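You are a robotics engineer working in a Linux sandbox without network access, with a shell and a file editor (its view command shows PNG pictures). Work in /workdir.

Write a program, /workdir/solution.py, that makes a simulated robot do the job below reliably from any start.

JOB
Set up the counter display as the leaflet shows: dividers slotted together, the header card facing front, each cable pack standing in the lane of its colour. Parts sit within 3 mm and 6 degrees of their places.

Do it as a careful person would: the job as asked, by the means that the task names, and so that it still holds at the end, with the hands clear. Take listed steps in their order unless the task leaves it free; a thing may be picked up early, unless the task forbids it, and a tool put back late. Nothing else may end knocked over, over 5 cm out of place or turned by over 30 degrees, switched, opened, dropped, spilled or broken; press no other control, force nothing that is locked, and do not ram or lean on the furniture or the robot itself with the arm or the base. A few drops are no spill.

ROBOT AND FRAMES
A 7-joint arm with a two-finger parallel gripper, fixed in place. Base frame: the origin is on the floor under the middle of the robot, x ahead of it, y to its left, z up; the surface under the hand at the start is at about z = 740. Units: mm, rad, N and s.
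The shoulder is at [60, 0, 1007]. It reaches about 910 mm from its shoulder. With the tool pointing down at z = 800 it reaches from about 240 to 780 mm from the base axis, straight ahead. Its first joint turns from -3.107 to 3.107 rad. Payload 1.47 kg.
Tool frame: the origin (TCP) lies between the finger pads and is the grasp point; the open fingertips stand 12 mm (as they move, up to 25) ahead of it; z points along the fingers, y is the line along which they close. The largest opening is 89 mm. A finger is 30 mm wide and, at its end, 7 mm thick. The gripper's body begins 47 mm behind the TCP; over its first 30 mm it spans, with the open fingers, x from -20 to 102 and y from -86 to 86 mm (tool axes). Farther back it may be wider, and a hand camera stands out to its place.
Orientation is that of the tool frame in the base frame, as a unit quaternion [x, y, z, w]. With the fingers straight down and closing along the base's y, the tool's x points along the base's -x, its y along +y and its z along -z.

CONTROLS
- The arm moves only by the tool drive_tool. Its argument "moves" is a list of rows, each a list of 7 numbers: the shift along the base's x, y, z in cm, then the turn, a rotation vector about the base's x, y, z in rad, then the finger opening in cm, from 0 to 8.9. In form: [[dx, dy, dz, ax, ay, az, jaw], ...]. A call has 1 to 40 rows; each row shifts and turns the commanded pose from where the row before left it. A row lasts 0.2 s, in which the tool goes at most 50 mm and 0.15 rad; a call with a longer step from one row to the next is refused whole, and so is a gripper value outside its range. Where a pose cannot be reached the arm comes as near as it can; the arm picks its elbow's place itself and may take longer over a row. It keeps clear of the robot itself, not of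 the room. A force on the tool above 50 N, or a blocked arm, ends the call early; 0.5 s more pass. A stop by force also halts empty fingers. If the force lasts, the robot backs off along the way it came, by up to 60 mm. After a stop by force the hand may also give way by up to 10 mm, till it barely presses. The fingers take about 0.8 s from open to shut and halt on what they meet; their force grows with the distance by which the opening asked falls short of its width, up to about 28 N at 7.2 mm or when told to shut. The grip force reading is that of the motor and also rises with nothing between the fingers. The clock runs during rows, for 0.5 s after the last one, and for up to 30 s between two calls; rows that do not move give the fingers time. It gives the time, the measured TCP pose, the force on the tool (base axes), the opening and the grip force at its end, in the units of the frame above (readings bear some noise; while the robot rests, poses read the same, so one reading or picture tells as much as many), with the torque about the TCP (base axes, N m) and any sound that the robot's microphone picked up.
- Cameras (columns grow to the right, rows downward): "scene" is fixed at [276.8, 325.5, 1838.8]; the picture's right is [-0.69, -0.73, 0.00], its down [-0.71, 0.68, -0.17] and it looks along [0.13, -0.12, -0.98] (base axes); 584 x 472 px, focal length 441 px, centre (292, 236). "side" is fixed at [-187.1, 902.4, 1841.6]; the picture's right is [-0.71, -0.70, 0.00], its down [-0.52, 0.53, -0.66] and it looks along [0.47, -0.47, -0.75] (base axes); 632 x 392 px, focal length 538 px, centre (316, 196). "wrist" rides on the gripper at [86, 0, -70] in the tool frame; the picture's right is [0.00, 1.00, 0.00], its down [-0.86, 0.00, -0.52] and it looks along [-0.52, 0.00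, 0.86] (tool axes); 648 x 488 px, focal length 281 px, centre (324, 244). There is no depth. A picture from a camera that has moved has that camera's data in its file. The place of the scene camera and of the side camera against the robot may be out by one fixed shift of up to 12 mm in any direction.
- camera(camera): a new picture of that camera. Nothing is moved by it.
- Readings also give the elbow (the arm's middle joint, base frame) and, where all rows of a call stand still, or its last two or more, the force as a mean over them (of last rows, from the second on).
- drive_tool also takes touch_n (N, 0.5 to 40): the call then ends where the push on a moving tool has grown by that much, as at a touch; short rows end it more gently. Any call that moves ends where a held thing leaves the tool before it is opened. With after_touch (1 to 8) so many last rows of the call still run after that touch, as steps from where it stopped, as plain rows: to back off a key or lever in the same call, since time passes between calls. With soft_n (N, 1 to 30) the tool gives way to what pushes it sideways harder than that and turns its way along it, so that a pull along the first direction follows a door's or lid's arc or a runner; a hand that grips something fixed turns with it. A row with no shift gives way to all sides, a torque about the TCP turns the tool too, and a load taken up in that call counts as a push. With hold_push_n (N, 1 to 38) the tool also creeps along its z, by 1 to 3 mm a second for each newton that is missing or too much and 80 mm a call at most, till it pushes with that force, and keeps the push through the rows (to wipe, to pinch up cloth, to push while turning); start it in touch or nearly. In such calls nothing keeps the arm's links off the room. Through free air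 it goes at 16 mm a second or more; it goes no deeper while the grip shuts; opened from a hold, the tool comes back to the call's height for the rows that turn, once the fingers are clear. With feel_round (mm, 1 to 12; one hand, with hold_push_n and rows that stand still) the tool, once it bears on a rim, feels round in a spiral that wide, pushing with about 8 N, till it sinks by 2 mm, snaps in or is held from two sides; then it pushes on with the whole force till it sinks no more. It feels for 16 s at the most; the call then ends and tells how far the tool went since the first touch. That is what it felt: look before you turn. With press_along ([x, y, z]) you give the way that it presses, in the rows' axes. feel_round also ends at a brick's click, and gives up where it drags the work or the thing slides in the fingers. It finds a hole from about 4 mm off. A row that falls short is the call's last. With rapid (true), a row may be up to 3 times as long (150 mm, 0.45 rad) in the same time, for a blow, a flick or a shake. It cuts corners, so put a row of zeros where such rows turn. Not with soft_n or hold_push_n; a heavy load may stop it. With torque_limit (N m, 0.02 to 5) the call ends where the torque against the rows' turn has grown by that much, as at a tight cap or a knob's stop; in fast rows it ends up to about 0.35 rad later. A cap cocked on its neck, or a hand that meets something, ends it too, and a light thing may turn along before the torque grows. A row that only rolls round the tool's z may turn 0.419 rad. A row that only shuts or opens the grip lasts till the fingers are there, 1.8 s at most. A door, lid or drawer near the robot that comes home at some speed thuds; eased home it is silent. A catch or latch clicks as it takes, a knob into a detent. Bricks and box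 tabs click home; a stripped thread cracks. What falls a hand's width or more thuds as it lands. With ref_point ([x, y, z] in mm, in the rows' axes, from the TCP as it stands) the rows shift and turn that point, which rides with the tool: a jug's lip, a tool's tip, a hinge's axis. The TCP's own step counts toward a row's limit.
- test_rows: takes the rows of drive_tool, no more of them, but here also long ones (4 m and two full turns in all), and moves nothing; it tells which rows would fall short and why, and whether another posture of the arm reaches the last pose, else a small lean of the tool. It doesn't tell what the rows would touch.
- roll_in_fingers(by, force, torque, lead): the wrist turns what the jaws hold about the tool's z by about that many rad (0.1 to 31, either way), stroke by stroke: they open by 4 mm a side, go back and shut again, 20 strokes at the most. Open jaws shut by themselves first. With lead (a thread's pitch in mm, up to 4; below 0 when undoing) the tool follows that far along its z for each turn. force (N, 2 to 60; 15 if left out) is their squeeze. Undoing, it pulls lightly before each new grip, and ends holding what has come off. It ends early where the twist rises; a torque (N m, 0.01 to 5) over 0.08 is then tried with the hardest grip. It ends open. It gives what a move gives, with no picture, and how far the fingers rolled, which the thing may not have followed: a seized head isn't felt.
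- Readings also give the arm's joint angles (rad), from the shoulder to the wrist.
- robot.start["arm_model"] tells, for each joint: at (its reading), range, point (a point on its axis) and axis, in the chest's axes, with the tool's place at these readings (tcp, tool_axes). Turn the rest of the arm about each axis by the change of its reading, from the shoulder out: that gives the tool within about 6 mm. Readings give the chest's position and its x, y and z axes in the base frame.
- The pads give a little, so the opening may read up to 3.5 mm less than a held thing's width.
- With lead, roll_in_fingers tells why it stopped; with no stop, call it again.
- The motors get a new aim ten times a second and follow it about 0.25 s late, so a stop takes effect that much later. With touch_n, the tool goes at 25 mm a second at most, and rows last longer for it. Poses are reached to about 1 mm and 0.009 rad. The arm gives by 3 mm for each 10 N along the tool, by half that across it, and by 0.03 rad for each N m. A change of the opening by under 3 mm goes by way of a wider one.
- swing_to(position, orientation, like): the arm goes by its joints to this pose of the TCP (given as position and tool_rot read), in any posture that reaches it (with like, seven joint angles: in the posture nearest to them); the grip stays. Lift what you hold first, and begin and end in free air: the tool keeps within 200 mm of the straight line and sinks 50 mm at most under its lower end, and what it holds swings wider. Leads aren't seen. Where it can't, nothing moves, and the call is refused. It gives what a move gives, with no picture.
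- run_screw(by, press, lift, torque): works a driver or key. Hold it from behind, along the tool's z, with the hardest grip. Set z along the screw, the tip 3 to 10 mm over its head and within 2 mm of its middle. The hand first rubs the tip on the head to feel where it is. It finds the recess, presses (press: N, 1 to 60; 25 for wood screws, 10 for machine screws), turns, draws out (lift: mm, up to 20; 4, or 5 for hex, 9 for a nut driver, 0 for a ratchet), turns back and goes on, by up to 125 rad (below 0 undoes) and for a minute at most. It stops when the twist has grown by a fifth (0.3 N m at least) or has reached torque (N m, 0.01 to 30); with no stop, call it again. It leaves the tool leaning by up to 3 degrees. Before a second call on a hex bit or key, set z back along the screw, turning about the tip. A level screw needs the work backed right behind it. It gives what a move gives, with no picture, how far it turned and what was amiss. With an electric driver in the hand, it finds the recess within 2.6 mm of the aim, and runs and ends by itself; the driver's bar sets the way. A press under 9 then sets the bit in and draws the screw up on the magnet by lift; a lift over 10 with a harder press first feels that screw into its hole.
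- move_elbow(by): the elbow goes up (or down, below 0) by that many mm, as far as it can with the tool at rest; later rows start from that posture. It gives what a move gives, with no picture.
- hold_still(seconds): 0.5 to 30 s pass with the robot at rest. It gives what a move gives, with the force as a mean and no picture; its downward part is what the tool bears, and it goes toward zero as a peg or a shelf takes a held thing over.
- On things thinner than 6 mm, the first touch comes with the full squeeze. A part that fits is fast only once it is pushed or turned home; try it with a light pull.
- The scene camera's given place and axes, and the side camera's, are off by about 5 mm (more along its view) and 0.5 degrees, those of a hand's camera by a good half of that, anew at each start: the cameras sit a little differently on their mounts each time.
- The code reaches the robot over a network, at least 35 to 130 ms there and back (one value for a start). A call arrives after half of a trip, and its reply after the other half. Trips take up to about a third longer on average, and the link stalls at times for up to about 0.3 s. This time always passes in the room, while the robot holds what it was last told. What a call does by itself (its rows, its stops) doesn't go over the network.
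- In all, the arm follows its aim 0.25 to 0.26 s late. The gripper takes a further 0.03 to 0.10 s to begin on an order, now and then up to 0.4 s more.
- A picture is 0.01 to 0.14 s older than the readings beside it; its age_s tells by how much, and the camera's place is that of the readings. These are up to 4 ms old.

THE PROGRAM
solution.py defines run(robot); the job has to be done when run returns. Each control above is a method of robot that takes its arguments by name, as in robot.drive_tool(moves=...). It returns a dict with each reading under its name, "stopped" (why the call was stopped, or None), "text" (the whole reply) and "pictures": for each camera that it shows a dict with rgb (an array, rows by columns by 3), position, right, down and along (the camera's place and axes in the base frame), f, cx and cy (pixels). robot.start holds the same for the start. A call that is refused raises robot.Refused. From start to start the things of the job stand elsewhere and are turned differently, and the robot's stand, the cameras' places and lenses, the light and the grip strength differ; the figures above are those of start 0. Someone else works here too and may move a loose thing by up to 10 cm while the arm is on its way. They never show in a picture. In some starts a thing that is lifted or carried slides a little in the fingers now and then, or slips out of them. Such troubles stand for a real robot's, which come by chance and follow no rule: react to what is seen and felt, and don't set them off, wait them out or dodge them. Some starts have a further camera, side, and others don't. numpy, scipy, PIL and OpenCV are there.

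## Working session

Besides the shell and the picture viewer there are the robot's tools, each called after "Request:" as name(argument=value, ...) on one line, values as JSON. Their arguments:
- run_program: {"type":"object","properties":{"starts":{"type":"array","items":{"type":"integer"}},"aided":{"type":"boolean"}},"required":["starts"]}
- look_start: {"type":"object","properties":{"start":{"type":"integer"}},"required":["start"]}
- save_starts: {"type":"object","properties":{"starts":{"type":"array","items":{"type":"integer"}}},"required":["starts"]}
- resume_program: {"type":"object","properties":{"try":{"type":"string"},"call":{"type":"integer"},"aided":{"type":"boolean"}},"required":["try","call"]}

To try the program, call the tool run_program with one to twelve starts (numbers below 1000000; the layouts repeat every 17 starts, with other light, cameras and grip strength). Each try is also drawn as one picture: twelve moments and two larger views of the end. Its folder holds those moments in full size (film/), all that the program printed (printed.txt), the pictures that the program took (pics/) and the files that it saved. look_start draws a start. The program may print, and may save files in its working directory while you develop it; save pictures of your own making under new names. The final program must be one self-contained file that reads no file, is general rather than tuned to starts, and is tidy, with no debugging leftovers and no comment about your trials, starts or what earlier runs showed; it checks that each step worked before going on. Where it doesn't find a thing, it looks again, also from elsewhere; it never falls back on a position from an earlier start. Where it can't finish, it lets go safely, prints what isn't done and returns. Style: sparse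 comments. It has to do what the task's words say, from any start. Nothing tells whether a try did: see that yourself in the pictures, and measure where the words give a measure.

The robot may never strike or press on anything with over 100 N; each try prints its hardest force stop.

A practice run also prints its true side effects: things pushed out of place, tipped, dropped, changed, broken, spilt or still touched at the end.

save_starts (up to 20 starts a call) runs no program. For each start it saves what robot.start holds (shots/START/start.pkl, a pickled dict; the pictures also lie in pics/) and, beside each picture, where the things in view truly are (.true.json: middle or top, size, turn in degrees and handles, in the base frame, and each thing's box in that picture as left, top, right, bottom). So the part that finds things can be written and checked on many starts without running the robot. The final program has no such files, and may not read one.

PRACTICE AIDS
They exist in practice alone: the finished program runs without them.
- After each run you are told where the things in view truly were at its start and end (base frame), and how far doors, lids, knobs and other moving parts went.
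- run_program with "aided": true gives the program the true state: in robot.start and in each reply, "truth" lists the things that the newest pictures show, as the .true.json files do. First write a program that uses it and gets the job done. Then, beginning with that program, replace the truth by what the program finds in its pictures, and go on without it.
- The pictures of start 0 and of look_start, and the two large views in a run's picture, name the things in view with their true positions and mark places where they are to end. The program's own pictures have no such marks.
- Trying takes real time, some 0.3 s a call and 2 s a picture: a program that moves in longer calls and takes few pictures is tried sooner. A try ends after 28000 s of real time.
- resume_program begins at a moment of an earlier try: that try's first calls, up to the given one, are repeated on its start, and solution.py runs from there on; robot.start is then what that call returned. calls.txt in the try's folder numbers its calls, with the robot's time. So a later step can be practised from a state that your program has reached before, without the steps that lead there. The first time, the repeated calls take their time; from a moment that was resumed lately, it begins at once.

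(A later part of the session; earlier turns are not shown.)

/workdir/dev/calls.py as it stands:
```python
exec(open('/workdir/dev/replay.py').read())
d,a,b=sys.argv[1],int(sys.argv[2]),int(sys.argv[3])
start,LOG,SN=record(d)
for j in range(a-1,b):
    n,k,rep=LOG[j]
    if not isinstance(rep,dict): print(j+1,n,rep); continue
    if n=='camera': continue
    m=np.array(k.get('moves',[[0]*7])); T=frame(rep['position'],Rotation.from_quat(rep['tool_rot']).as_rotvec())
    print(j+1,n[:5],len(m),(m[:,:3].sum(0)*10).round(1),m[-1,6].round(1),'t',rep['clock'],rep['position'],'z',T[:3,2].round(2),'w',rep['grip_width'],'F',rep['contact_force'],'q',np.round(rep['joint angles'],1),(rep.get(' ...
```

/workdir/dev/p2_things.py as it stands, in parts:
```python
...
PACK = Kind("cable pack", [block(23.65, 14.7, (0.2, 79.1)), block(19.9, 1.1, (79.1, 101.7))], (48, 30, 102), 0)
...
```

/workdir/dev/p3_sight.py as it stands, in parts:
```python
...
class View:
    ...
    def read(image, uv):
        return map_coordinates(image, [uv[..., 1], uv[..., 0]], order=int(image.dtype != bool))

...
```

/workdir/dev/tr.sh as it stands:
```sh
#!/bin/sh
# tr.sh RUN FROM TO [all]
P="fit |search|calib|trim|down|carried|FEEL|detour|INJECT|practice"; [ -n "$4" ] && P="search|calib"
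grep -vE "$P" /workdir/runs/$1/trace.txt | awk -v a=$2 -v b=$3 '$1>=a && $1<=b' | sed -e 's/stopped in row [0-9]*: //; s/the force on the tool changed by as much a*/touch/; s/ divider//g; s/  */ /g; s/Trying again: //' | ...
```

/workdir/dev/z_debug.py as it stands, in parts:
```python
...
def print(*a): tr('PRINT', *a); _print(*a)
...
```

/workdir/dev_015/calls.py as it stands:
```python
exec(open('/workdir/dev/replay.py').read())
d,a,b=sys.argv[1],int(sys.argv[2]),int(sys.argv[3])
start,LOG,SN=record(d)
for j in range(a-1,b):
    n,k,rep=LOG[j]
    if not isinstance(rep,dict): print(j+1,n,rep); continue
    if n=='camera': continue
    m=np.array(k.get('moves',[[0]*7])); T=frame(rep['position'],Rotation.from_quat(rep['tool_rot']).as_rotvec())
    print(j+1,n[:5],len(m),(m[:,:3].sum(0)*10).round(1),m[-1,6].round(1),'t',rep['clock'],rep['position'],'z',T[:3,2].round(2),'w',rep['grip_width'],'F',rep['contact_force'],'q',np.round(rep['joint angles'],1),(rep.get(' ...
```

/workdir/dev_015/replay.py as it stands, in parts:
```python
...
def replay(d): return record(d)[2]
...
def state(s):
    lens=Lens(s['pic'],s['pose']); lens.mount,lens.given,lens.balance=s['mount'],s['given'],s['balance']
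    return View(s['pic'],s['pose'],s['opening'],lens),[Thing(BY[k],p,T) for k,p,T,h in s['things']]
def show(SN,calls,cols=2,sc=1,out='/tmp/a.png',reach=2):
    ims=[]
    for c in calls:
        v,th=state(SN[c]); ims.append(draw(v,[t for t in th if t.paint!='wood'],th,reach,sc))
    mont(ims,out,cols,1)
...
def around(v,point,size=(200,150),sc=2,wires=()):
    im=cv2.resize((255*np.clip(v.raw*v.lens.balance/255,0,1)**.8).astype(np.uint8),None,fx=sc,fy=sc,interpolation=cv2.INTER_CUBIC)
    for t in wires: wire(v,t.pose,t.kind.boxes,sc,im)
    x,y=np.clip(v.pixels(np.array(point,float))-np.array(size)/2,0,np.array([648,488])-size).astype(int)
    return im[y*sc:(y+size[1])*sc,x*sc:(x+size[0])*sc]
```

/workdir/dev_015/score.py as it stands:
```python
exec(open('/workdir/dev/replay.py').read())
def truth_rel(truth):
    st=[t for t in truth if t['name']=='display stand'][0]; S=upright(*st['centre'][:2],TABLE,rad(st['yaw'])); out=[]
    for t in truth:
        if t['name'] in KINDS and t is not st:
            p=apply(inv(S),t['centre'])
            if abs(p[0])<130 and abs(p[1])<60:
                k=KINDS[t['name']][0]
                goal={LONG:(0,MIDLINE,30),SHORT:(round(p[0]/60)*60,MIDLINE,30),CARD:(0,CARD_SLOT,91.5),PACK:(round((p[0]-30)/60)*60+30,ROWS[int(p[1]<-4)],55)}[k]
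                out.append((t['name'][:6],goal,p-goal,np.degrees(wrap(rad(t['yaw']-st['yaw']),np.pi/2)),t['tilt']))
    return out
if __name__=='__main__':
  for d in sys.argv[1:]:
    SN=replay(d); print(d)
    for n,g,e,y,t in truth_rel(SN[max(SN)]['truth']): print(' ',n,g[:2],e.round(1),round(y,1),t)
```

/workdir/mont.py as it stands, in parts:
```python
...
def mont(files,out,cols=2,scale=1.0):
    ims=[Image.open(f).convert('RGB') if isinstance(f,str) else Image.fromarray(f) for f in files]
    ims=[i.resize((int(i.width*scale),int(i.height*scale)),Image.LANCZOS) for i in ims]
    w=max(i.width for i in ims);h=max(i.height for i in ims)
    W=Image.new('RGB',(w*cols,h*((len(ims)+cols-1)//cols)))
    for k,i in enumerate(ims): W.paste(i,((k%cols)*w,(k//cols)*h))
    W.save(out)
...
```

```bash
cd /workdir && for r in 125 133; do echo == $r; dev/tr.sh 019_start$r 200 400 | grep -E "PLAN|LOCATE|seated|DRAG" | tail -n +1 | head -12; done; grep -h INJECT runs/019*/trace.txt | wc -l; for f in runs/019*/trace.txt; do awk -v f=$f '/ PLAN /{p=$0} /INJECT/{inj=$3} /LOCATE header/&&!s{s=1; print substr(f,6,12), inj, $0}' $f; done
```

```text
== 125
201 seated [-1.7 1.1 -0.1 -0.1 0.1 0.3] w 2.90
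219 PLAN short at -60 mm | short [185. 749. 770.] tilts 35 35 w 3 to [259. 526. 770.] [-0. 0. 1.]
270 seated [-0.2 -0.7 26.3 -0.1 -0.2 0.1] w 2.90
280 PLAN header card | header card [621. 409. 832.] tilts 25 25 w 3 to [336. 542. 832.] [-0. -0. 1.]
293 seated [ 24.9 5.1 125.3 0.5 0.2 -9.2] w 0.00
310 LOCATE header card 4 0.79 [423.3 560.3 776. ] up [-1. 92. 38.] TRUE [-0.3 1.7 -0. ] 66
326 LOCATE header card 4 0.75 [423.1 561.4 776.9] up [-0. 92. 40.] TRUE [-0.1 0.6 -0.9] 66
326 PLAN aside table | header card [423. 561. 777.] tilts 0 24 w 0 to [434. 621. 742.] [0. 1. 0.]
334 DRAGGED [10.4 59.1 -0. ] [434.8 619.4 788. ] [0. 0.2 1.6]
350 LOCATE header card 4 0.52 [381.8 565.6 784.8] up [-37. 93. 1.] TRUE [ 43.2 11.4 -11.8] 69
366 LOCATE header card 4 0.84 [424.1 576.9 773.5] up [ 1. 93. 37.] TRUE [ 0.9 0.1 -0.5] 69
366 PLAN aside table | header card [424. 577. 774.] tilts 0 22 w 0 to [414. 636. 742.] [-0. 1. 0.]
== 133
214 seated [ 0.5 0.6 23.4 -0.1 0. 0.2] w 2.80
224 PLAN header card | header card [579. -50. 832.] tilts 10 10 w 3 to [534. 254. 832.] [-0. 0. 1.]
236 seated [229. 33.2 75.7 0.7 -0.1 -3.6] w 0.00
254 LOCATE header card 4 0.78 [683.9 -48.5 741.8] up [ 0. -100. 0.] TRUE [ 0.1 -0.5 -0.8] 90
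270 LOCATE header card 4 0.79 [684.1 -49.3 741.2] up [ -0. -100. 0.] TRUE [-0.1 0.3 -0.2] 90
270 PLAN aside table | header card [684. -49. 741.] tilts 0 0 w 0 to [744. -49. 742.] [-0. -1. 0.]
277 DRAGGED [60. 0. 0.] [744.5 -49.7 767. ] [-2.2 -0.2 6.7]
293 PLAN aside table | header card [741. -49. 741.] tilts 0 0 w 0 to [730. 10. 742.] [-0. -1. 0.]
300 DRAGGED [-10.4 59.1 0. ] [732.3 6.5 767.2] [ 0.5 -1.1 5.8]
316 PLAN aside table | header card [732. 6. 742.] tilts 0 0 w 0 to [742. -53. 742.] [-0. -1. 0.]
325 DRAGGED [ 10.4 -59.1 -0. ] [745. -52.9 767.2] [-0.7 2.3 6.7]
341 PLAN aside table | header card [745. -50. 742.] tilts 0 0 w 0 to [734. 9. 742.] [-0. -1. 0.]
24
019_start122 18 272 LOCATE header card 4 0.57 [379.4 444.6 822. ] up [-0. 30. 95.] TRUE [-0.4 -0.6  2. ] 18
019_start123 20 241 LOCATE header card 4 0.70 [311.6 435.3 789.3] up [-26.  94.  21.] TRUE [-0.6 -0.3  0.7] 79
019_start124 14 243 LOCATE header card 4 0.64 [452.3 395.8 822.1] up [-20.  72.  66.] TRUE [-0.3 -0.8  0.9] 49
019_start125 20 310 LOCATE header card 4 0.79 [423.3 560.3 776. ] up [-1. 92. 38.] TRUE [-0.3  1.7 -0. ] 66
019_start126 10 342 LOCATE header card 4 0.68 [ 519.2 -124.7  841. ] up [  1. 100.  -1.] TRUE [-0.2  0.7  2. ] 90
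019_start127 21 448 LOCATE header card 4 0.72 [482.6  66.  795.8] up [-9. 85. 52.] TRUE [1.4 0.  1.2] 58
019_start133 9 254 LOCATE header card 4 0.78 [683.9 -48.5 741.8] up [   0. -100.    0.] TRUE [ 0.1 -0.5 -0.8] 90
```

```bash
cd /workdir && grep -n "yellow pack, front row" runs/019_start121/trace.txt | head -3; awk '/PLAN yellow pack, front row/{c++} c==1' runs/019_start121/trace.txt | head -14 | cut -c1-150;  awk '/PLAN yellow pack, front row/{c++} c==2' runs/019_start121/trace.txt | head -8 | cut -c1-150; python dev/score.py 019_start119 019_start120 019_start121 019_start122 019_start123 019_start124 019_start127 019_start128 019_start132; cat > /tmp/v.py <<'E'
exec(open('/workdir/dev/replay.py').read())
SN=replay('019_start121'); ims=[]
for c in [k for k in sorted(SN) if 680<k<712][:6]:
    v,th=state(SN[c]); t=min([t for t in th if t.kind is PACK],key=lambda t:np.linalg.norm(t.middle-(422,288,795)))
    ims.append(around(v,t.middle,(240,180),2,[t])); print(c,end=' ')
mont(ims,'/tmp/a.png',3,1)
E
python /tmp/v.py; python dev/calls.py 019_start121 686 693 | cut -c1-125
```

```text
187:465 PLAN yellow pack, front row | yellow cable pack [332.  46. 791.] tilts 11 11 w 40 to [422. 291. 796.] [-0.  0.  1.]
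194:500 PLAN yellow pack, front row | yellow cable pack [406.  59. 790.] tilts 11 11 w 40 to [422. 291. 796.] [-0.  0.  1.]
234:550 INSPECT yellow pack, front row False [ 2.8 -0.6  0.  -0.  -0.  -1.4]
465 PLAN yellow pack, front row | yellow cable pack [332.  46. 791.] tilts 11 11 w 40 to [422. 291. 796.] [-0.  0.  1.]
468   fit yellow cable pack 0.00 [0. 0. 0. 0. 0. 0.]
468 PRINT Trying again: the yellow cable pack is not where it was.
484   fit yellow cable pack 0.00 [0. 0. 0. 0. 0. 0.]
484 LOCATE yellow cable pack 4 1.07 [405.7  59.4 790.9] up [  0.   0. 100.] TRUE [ 0.3 -0.4  0.1] 0
500 LOCATE yellow cable pack 4 1.08 [406.   59.4 790.1] up [ -0.  -0. 100.] TRUE [-0.  -0.4  0.9] 0
500   fit blue cable pack 0.89 [-0.2  0.1  0.2  0.   0.   0.6]
500 PLAN yellow pack, front row | yellow cable pack [406.  59. 790.] tilts 11 11 w 40 to [422. 291. 796.] [-0.  0.  1.]
504   fit yellow cable pack 1.00 [-0.2 -0.1  0.4 -0.  -0.  -0.5]
506   trim [ 0.1 -0.4 -0.4 -0.2  0.   0.1]
507   held 39.20 [ 0.1 -0.4 -0.6 -0.2  0.   0.1]
512   carried 130
513   fit yellow cable pack 0.96 [ 0.   1.3 -4.8 -0.3  0.   0.2]
513   fit stand 0.95 [-0.5  0.8  0.  -0.  -0.  -0. ]
515   fit yellow cable pack 0.98 [ 0.   0.   0.1  0.1  0.  -0. ]
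019_start119
  long d (0, -4.0) [-0.4  0.   0. ] 0.0 0
  short  (0, -4.0) [-0.4  0.   0. ] 0.0 0
  short  (60, -4.0) [-0.2 -1.3  0. ] 0.0 0
  short  (-60, -4.0) [0.3 0.2 0. ] 0.0 0
  header (0, 44.3) [ 0.6 -0.1 -0.5] 0.0 0
  red ca (-90, 18.0) [-0.6  0.6  0. ] 1.0 0
  red ca (-90, -26.0) [-1.2  0.4  0. ] -2.0 0
  yellow (-30, -26.0) [ 0.1 -0.   0. ] -2.0 0
  yellow (-30, 18.0) [-0.5 -1.7  0. ] 2.0 0
  blue c (30, 18.0) [0.1 1.  0. ] 0.0 0
  blue c (30, -26.0) [0.5 0.7 0. ] -1.0 0
  orange (90, 18.0) [ 0.2 -1.3  0. ] 1.0 0
  orange (90, -26.0) [-0.3 -0.5  0. ] 0.0 0
019_start120
  long d (0, -4.0) [-0.4 -0.5  0. ] -1.0 0
  short  (60, -4.0) [ 0.2 -0.8  0. ] -1.0 0
  short  (0, -4.0) [-0.4 -0.5  0. ] 0.0 0
  short  (-60, -4.0) [0.  0.3 0. ] -1.0 0
  header (0, 44.3) [ 0.8 -0.8 -0.5] 0.0 0
  red ca (-90, -26.0) [ 0.8 -1.4  0. ] -4.0 0
  red ca (-90, 18.0) [ 0.3 -1.4  0. ] -3.0 0
  yellow (-30, -26.0) [-0.4 -0.3  0. ] 1.0 0
  yellow (-30, 18.0) [-0.1 -2.1  0. ] 2.0 0
  blue c (30, -26.0) [ 0.2 -0.6  0. ] -1.0 0
  blue c (30, 18.0) [ 0.6 -0.3  0. ] -2.0 0
  orange (90, 18.0) [-0.7 -1.3  0. ] 2.0 0
  orange (90, -26.0) [-1.1 -1.7  0. ] 2.0 0
019_start121
  long d (0, -4.0) [ 0.5 -1.   0. ] -1.0 0
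  short  (60, -4.0) [-0.1 -1.8  0. ] -1.0 0
  short  (0, -4.0) [-0.6 -0.1  0. ] 0.0 0
  short  (-60, -4.0) [ 0.1 -0.3  0. ] 0.0 0
  header (0, 44.3) [ 1.3  1.1 -0.5] 0.0 1
  red ca (-90, -26.0) [-1.7 -0.7  0. ] 2.0 0
  red ca (-90, 18.0) [ 0.8 -1.2  0. ] 1.0 0
  yellow (-30, -26.0) [ 2.6 -0.   0. ] -2.0 0
  yellow (-30, 18.0) [-0. -0.  0.] 0.0 0
  blue c (30, 18.0) [3.2 0.6 0. ] 0.0 0
  blue c (30, -26.0) [-2.  -1.2  0. ] -2.0 0
  orange (90, 18.0) [ 0.9 -2.4  0. ] 1.0 0
  orange (90, -26.0) [ 0.4 -1.7  0. ] 0.0 0
019_start122
  long d (0, -4.0) [ 0.1 -0.2  0. ] 0.0 0
  short  (0, -4.0) [ 0.1 -0.2  0. ] 0.0 0
  short  (60, -4.0) [ 0.3 -0.3  0. ] 0.0 0
  short  (-60, -4.0) [ 0.7 -0.9  0. ] 0.0 0
  header (0, 44.3) [-0.1 -1.9 -0.5] 0.0 1
  red ca (-90, -26.0) [ 0.4 -1.2  0. ] -1.0 0
  red ca (-90, 18.0) [-1.1 -2.8  0. ] -1.0 0
  yellow (-30, -26.0) [ 0.6 -2.6  0. ] -1.0 0
  yellow (-30, 18.0) [-0.3 -0.7  0. ] 2.0 0
  blue c (30, 18.0) [-0.2  0.7  0. ] 1.0 0
  blue c (30, -26.0) [-0.1 -0.5  0. ] 2.0 0
  orange (90, 18.0) [-0.  -0.7  0. ] 2.0 0
  orange (90, -26.0) [ 0.1 -0.6  0. ] 0.0 0
019_start123
  long d (0, -4.0) [0.3 0.4 0. ] 0.0 0
  short  (0, -4.0) [0.3 0.4 0. ] 0.0 0
  short  (60, -4.0) [-0.2  0.6  0. ] 0.0 0
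  short  (-60, -4.0) [-0.1  0.7  0. ] -1.0 0
  header (0, 44.3) [ 0.5 -0.  -0.5] 0.0 0
  red ca (-90, 18.0) [-0.5  0.2  0. ] 2.0 0
  red ca (-90, -26.0) [-0.6  0.8  0. ] 1.0 0
  yellow (-30, -26.0) [0.3 1.3 0. ] 0.0 0
  yellow (-30, 18.0) [0.4 0.7 0. ] -3.0 0
  blue c (30, -26.0) [-0.6  0.6  0. ] 0.0 0
  blue c (30, 18.0) [-0.5  2.2  0. ] 0.0 0
  orange (90, 18.0) [-0.2 -0.3  0. ] 2.0 0
  orange (90, -26.0) [-1.6 -0.1  0. ] 1.0 0
019_start124
  long d (0, -4.0) [-0.1  0.4  0. ] 0.0 0
  short  (0, -4.0) [-0.1  0.4  0. ] 1.0 0
  short  (60, -4.0) [0.1 0.3 0. ] 0.0 0
  short  (-60, -4.0) [-0.3  0.5  0. ] 0.0 0
  header (0, 44.3) [-0.6  0.1 -0.5] 0.0 0
  red ca (-90, 18.0) [-0.5 -1.5  0. ] 2.0 0
  red ca (-90, -26.0) [ 1.  -1.3  0. ] -3.0 0
  yellow (-30, 18.0) [ 0.5 -1.   0. ] 3.0 0
  yellow (-30, -26.0) [ 1.5 -0.1  0. ] -2.0 0
  blue c (30, 18.0) [0.5 1.1 0. ] -2.0 0
  blue c (30, -26.0) [0.3 0.1 0. ] 1.0 0
  orange (90, 18.0) [-0.1  0.4  0. ] 2.0 0
  orange (90, -26.0) [0.5 0.  0. ] -1.0 0
019_start127
  long d (0, -4.0) [-0.1 -0.1  0. ] 0.0 0
  short  (-60, -4.0) [-0.6  0.3  0. ] 0.0 0
  short  (60, -4.0) [0.1 0.4 0. ] 0.0 0
  short  (0, -4.0) [-0.4  0.9  0. ] 0.0 0
  header (0, 44.3) [-0.1 -0.4 -0.5] 0.0 0
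  red ca (-90, 18.0) [-1.4 -1.6  0. ] 3.0 0
  red ca (-90, -26.0) [-0.5 -0.4  0. ] 1.0 0
  yellow (-30, -26.0) [-0.1 -0.8 73. ] 0.0 1
  yellow (-30, 18.0) [-0.6  1.   0. ] 0.0 0
  blue c (30, -26.0) [ 0.1 -0.3  0. ] 2.0 0
  blue c (30, 18.0) [-0.2  0.6  0. ] -2.0 0
  orange (90, 18.0) [-0.8 -0.1  0. ] 3.0 0
  orange (90, -26.0) [0.3 0.2 0. ] -1.0 0
019_start128
  long d (0, -4.0) [ 0.1 -0.2  0. ] 0.0 0
  short  (-60, -4.0) [-0.  -0.6  0. ] 0.0 0
  short  (0, -4.0) [-0.6 -1.   0. ] 0.0 0
  short  (60, -4.0) [-0.5 -0.6  0. ] 0.0 0
  header (0, 44.3) [-0.  -1.2 -0.5] 0.0 0
  red ca (-90, 18.0) [-0.1 -0.5  0. ] 0.0 0
  red ca (-90, -26.0) [-0.1 -1.   0. ] 1.0 0
  yellow (-30, -26.0) [-1.4 -0.7  0. ] 2.0 0
  yellow (-30, 18.0) [-0.  -0.1  0. ] 2.0 0
  blue c (30, 18.0) [ 0.8 -0.5  0. ] -1.0 0
  blue c (30, -26.0) [ 0.2 -0.3  0. ] -1.0 0
  orange (90, 18.0) [-1.2 -0.9  0. ] 1.0 0
  orange (90, -26.0) [-0.4 -0.7  0. ] 1.0 0
019_start132
  long d (0, -4.0) [ 0.6 -0.1  0. ] 0.0 0
  short  (-60, -4.0) [0.  0.3 0. ] 0.0 0
  short  (0, -4.0) [ 0.6 -0.1  0. ] 0.0 0
  short  (60, -4.0) [0.7 0.5 0. ] 0.0 0
  header (0, 44.3) [-0.5 -0.3 -0.5] 0.0 0
  red ca (-90, 18.0) [ 0.3 -1.4  0. ] -3.0 0
  red ca (-90, -26.0) [ 0.4 -0.5  0. ] -1.0 0
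  yellow (-30, -26.0) [-0.7  0.6  0. ] -3.0 0
  yellow (-30, 18.0) [0.  0.1 0. ] 1.0 0
  blue c (30, 18.0) [0.2 0.7 0. ] -1.0 0
  blue c (30, -26.0) [0.7 0.7 0. ] 0.0 0
  orange (90, -26.0) [-1.   0.5  0. ] 3.0 0
  orange (90, 18.0) [0.7 0.3 0. ] 0.0 0
681 685 689 697 701 705 686 drive 4 [  0.   0. 100.] 8.9 t 1243.0 [397.9, 302.4, 1080.3] z [ 0.  0. -1.] w 88.6 F [0.9, 0.6, 0.4] q [ 0.8 -0.1 -0.1  
687 swing 1 [0 0 0] 0 t 1244.5 [417.8, 288.6, 1078.7] z [ 0.19 -0.02 -0.98] w 88.6 F [-0.3, -0.2, 0.1] q [ 0.8 -0.2 -0.   1.9
688 drive 10 [   0.    0. -145.] 8.9 t 1247.0 [417.3, 289.1, 933.1] z [ 0.19 -0.02 -0.98] w 88.6 F [0.1, 0.1, -0.8] q [ 0.7 -
690 drive 4 [ -0.4   0.2 -35. ] 4.6 t 1248.5 [417.6, 288.3, 897.6] z [ 0.19 -0.03 -0.98] w 45.9 F [-0.8, -0.7, -0.1] q [ 0.7 
691 drive 9 [  0.    0.1 -45. ] 4.6 t 1251.0 [417.7, 288.6, 861.0] z [ 0.19 -0.03 -0.98] w 45.9 F [0.0, 0.0, 0.5] q [ 0.7  0.
692 drive 1 [0. 0. 0.] 4.6 t 1251.8 [417.5, 288.5, 861.0] z [ 0.19 -0.02 -0.98] w 45.9 F [0.1, -0.4, 1.2] q [ 0.7  0.   0.   
693 drive 8 [-0.7 -0.1 36.8] 4.6 t 1254.0 [416.7, 289.1, 897.6] z [ 0.19 -0.02 -0.98] w 45.9 F [0.2, -0.5, 0.2] q [ 0.7 -0.  
```

View /tmp/a.png

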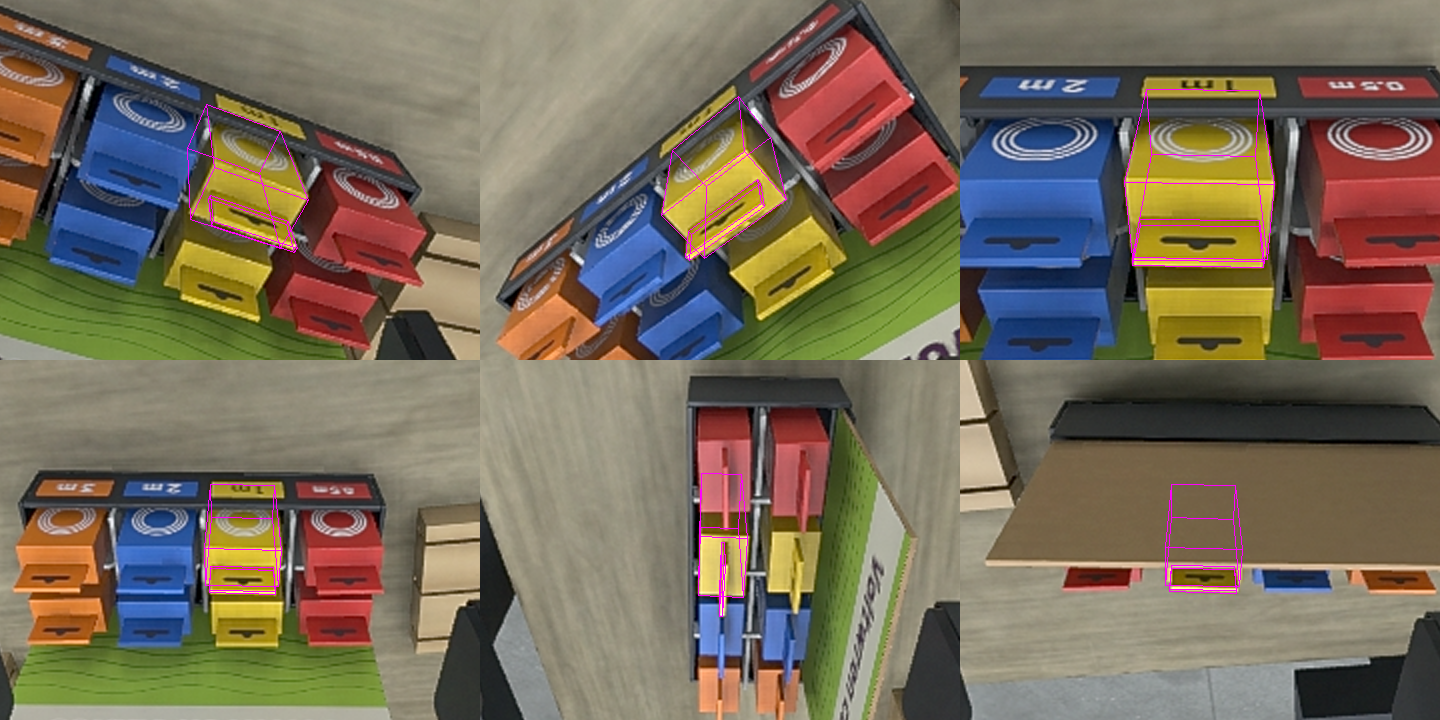

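```bash
cd /workdir && ls && cat build.sh && wc -l dev/p*.py
```

```text
build.sh
dev
dev_013
dev_015
mont.py
pics
runs
shots
solution.py
start0
#!/bin/sh
# build.sh [d [drops-dict]]
cd /workdir; cat dev/p[1-9]_*.py > solution.py
[ -n "$1" ] && cat dev/z_debug.py >> solution.py
[ -n "$2" ] && echo "OPT.update($2)" >> solution.py
python -c "import ast;ast.parse(open('solution.py').read())"; wc -l solution.py
  129 dev/p1_base.py
  145 dev/p2_things.py
  468 dev/p3_sight.py
  203 dev/p4_arm.py
  283 dev/p5_plan.py
  431 dev/p6_job.py
 1659 total
```

```bash
cd /workdir && cat dev/p1_base.py dev/p2_things.py
```

```text
"""Sets up the counter display: dividers, header card, back row of packs, front row."""
import itertools
from contextlib import suppress
from dataclasses import dataclass, replace
from functools import cache

import cv2
import numpy as np
from scipy.ndimage import map_coordinates
from scipy.optimize import least_squares, linear_sum_assignment
from scipy.spatial.transform import Rotation

rad = np.radians
TABLE = 740.0
SHOULDER = np.array([60.0, 0.0, 1007.0])
UP = np.array([0.0, 0.0, 1.0])


class Trouble(Exception):
    """A step did not go as planned."""


class Slip(Trouble):
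    """A part has left the fingers."""


# Geometry: poses are 4 x 4 matrices, in mm.

def frame(at=(0, 0, 0), turn=(0, 0, 0)):
    T = np.eye(4)
    T[:3, :3] = cv2.Rodrigues(np.array(turn, float))[0]
    T[:3, 3] = at
    return T


def upright(x, y, z, yaw=0.0):
    return frame((x, y, z), (0, 0, yaw))


HALF_TURN = upright(0, 0, 0, np.pi)


def inv(T):
    out = np.eye(4)
    out[:3, :3] = T[:3, :3].T
    out[:3, 3] = -T[:3, 3] @ T[:3, :3]
    return out


def apply(T, points):
    return np.asarray(points, float) @ T[:3, :3].T + T[:3, 3]


def shifted(T, by):
    return frame(by) @ T


def turn_of(T):
    return Rotation.from_matrix(T[:3, :3]).as_rotvec()


def twist(T):
    return np.concatenate([T[:3, 3], turn_of(T)])


def between(a, b, share):
    return shifted(a, share * (b[:3, 3] - a[:3, 3])) @ frame(turn=share * turn_of(inv(a) @ b))


def wrap(angle, period=2 * np.pi):
    return (angle + period / 2) % period - period / 2


def azimuth(p):
    return np.arctan2(p[1] - SHOULDER[1], p[0] - SHOULDER[0])


def radius(p):
    return np.hypot(p[0] - SHOULDER[0], p[1] - SHOULDER[1])


def polar(r, angle, z):
    return np.array([SHOULDER[0] + r * np.cos(angle), SHOULDER[1] + r * np.sin(angle), z])


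def hand(at, heading, tilt=0.0):
    """Tool pose: camera side toward `heading`, fingers swung that way by `tilt`."""
    return upright(*at, heading) @ frame(turn=(0, -tilt, 0)) @ frame(turn=(np.pi, 0, 0))


def heading_of(T):
    return np.arctan2(T[0, 1], -T[1, 1])


def corners(box):
    return np.array(list(itertools.product(*np.transpose(box))))


def edge_points(boxes, spacing):
    """Points along all edges of some boxes, with the edges' directions."""
    points, ways = [], []
    for box in boxes:
        for axis in range(3):
            length = box[1][axis] - box[0][axis]
            count = max(1, round(length / spacing))
            steps = np.outer((np.arange(count) + 0.5) * length / count, np.eye(3)[axis])
            for corner in corners(box):
                if corner[axis] == box[0][axis] and length > 1:
                    points.append(corner + steps)
                    ways.append(np.tile(np.eye(3)[axis], (count, 1)))
    return np.vstack(points), np.vstack(ways)


def first_hit(boxes, pose, origin, rays):
    """How far along each ray the boxes begin (inf for a miss)."""
    origin = apply(inv(pose), origin)
    rays = (rays @ pose[:3, :3])[..., None, :] + 1e-12
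    a, b = (boxes[:, 0] - origin) / rays, (boxes[:, 1] - origin) / rays
    enter, leave = np.minimum(a, b).max(-1), np.maximum(a, b).min(-1)
    return np.where((enter <= leave) & (leave > 0), enter, np.inf).min(-1)


def gap(boxes, pose, points):
    """Least distance from some points to the boxes; below zero inside them."""
    local = apply(inv(pose), points)[:, None]
    out = np.maximum(boxes[:, 0] - local, local - boxes[:, 1])
    return (np.linalg.norm(np.maximum(out, 0), axis=-1) + np.minimum(out.max(-1), 0)).min()


# The things: x runs along each, -y is its front, the origin is the middle of its foot.

def block(x, y, z):
    return np.transpose([v if np.iterable(v) else (-v, v) for v in (x, y, z)])


def grid(*axes):
    return np.array(list(itertools.product(*axes)), float)


@dataclass(eq=False)
class Kind:
    """A shape made of boxes.

    Upright, its outline is used above `clear_above`; with a printed `face`, that alone is used.
    `marks` tell its top from its foot: a set of points off its paint, then two sets on it.
    """
    name: str
    boxes: np.ndarray
    size: tuple
    foot: float
    face: np.ndarray = None
    clear_above: float = -1.0
    marks: np.ndarray = None

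    def __post_init__(self):
        self.boxes = np.array(self.boxes, float)
        self.skin = self.boxes if self.face is None else self.face[None]
        self.points, self.ways = edge_points(self.skin, 3.0)
        self.hull = np.vstack([edge_points(self.boxes, 6.0)[0], *map(corners, self.boxes)])
        self.pivot = frame((0, 0, self.size[2] / 2))

    def lowest(self, pose):
        return apply(pose, self.hull)[:, 2].min()

    def turned(self, pose, *turn):
        return pose @ self.pivot @ frame(turn=turn) @ inv(self.pivot)

    def levelled(self, pose, height):
        """The nearest pose with a face down, at some height above the table."""
        axis, middle = pose[:3, np.abs(pose[2, :3]).argmax()], (pose @ self.pivot)[:3, 3]
        turn = np.cross(axis * np.sign(axis[2]), UP)
        level = frame(middle, turn / np.sinc(np.arcsin(np.linalg.norm(turn)) / np.pi)) @ frame(-middle) @ pose
        return shifted(level, (TABLE + height - self.lowest(level)) * UP)


def divider(name, length, slots):
    return Kind(name, [block(length / 2, 1.5, (0, 52))], (length, 3, 52), 4,
                clear_above=10, marks=slots + grid((0, -5, 5), [0], [0])[:, None])


STAND = Kind("stand", [block(123.5, 49.9, (0, 4)), block(123.5, (-50, -47), (0, 45.2)),
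                       block((-123.5, -120.5), (-50, 49.85), (0, 45.2)), block((120.5, 123.5), (-50, 49.85), (0, 45.2)),
                       block(123.5, (39, 42), (0, 45.2)), block(123.5, (47, 49.85), (0, 56.4))],
             (247, 100, 45), 0, clear_above=30)
LONG = divider("long divider", 239, grid((-60, 0, 60), [0], range(30, 51, 2)))
SHORT = divider("short divider", 83, grid([0], [0], range(2, 23)))
CARD = Kind("header card", [block(119.5, 1.5, (0, 175))], (239, 3, 175), 4,
            face=block(118.8, (-1.5, -1.4), (0, 175)),
            marks=grid(range(-110, 111, 10), [-1.5], (135, 150)) + grid([0], [0], (0, -110, -120))[:, None])
CARD_BACK = Kind("back of the card", CARD.boxes, CARD.size, 4, clear_above=60)
LABEL = Kind("label", [block(25.6, 0.05, (13.3, 37.2))], (51, 0, 37), 0, face=block(25.6, 0.05, (13.3, 37.2)))
PACK = Kind("cable pack", [block(23.65, 14.7, (0.2, 79.1)), block(19.9, 1.1, (79.1, 101.7))], (48, 30, 102), 0)
HOLDER = Kind("holder", [block(110, 15, (-4, 36))], (220, 30, 40), 4)
RACK = Kind("rack", [block(110, 66, (-4, 20))], (220, 132, 24), 4)
LEAFLET = Kind("leaflet", [block(210, (z / 2 - 97, 97), (z, z + 38)) for z in range(0, 265, 38)], (420, 194, 265), 0)
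PARTS = (LONG, SHORT, CARD, PACK)
COLOURS = ("red", "yellow", "blue", "orange")
FLOOR, FRONT, MIDLINE, CARD_SLOT = 4.0, -50.4, -4.0, 44.3
CROSSINGS, LANES, ROWS = (0, -60, 60), (-90, -30, 30, 90), (18.0, -26.0)
GROOVES = {RACK: (-50, 0, 50), HOLDER: (0,), STAND: (CARD_SLOT,)}


def stands(pose):
    return pose[2, 2] > np.cos(rad(4))


@dataclass(eq=False)
class Thing:
    """`barred` holds the widths of the grips that have failed on it as it lies."""
    kind: Kind
    paint: str
    pose: np.ndarray
    riders: tuple = ()
    checked: bool = False
    handled: int = 0
    barred: tuple = ()

    def move(self, pose):
        for rider in self.riders:
            rider.pose = pose @ inv(self.pose) @ rider.pose
        self.pose = pose

    @property
    def middle(self):
        return (self.pose @ self.kind.pivot)[:3, 3]

    @property
    def hull(self):
        return apply(self.pose, self.kind.hull)

    @property
    def standing(self):
        return stands(self.pose)

    @property
    def front(self):
        """The heading that its front faces."""
        return np.arctan2(-self.pose[1, 1], -self.pose[0, 1])

    @property
    def lying(self):
        return abs(self.pose[2, 2]) < 0.5 if self.kind is PACK else abs(self.pose[2, 1]) > 0.8

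    def gap(self, points):
        return gap(self.kind.boxes, self.pose, points)

    def __str__(self):
        return f"{self.paint} {self.kind.name}" if self.kind is PACK else self.kind.name


OPEN = 88.9


def tip_ahead(opening):
    """How far the fingertips stand ahead of the TCP."""
    return np.sqrt(55.0 ** 2 - (opening / 2 - 9.0) ** 2) - 30.0


def finger_boxes(opening):
    h, tip = opening / 2, tip_ahead(opening)
    right = np.array([block(15, (h, h + 7), (tip - 36, tip)), block(9, (h, h + 13), (tip - 40, tip - 9)),
                      block(13, (h + 3, h + 20), (tip - 54, tip - 38)),
                      block(13, (0.7 * h + 5, h + 32), (tip - 64, tip - 50)),
                      block(13, (0.4 * h + 5, h + 48), (-75, tip - 62))])
    return np.vstack([right, np.sort(right * (1, -1, 1), axis=1)])


def hand_boxes(opening):
    """The fingers, and the hand's body with some room to spare."""
    body = [block((-24, 48), 54, (-150, -44)), block((-56, 0), 44, (-124, -73)),
            block((40, 109), 29, (-104, -49)), block(48, 48, (-250, -150))]
    return np.vstack([finger_boxes(opening), body])
```

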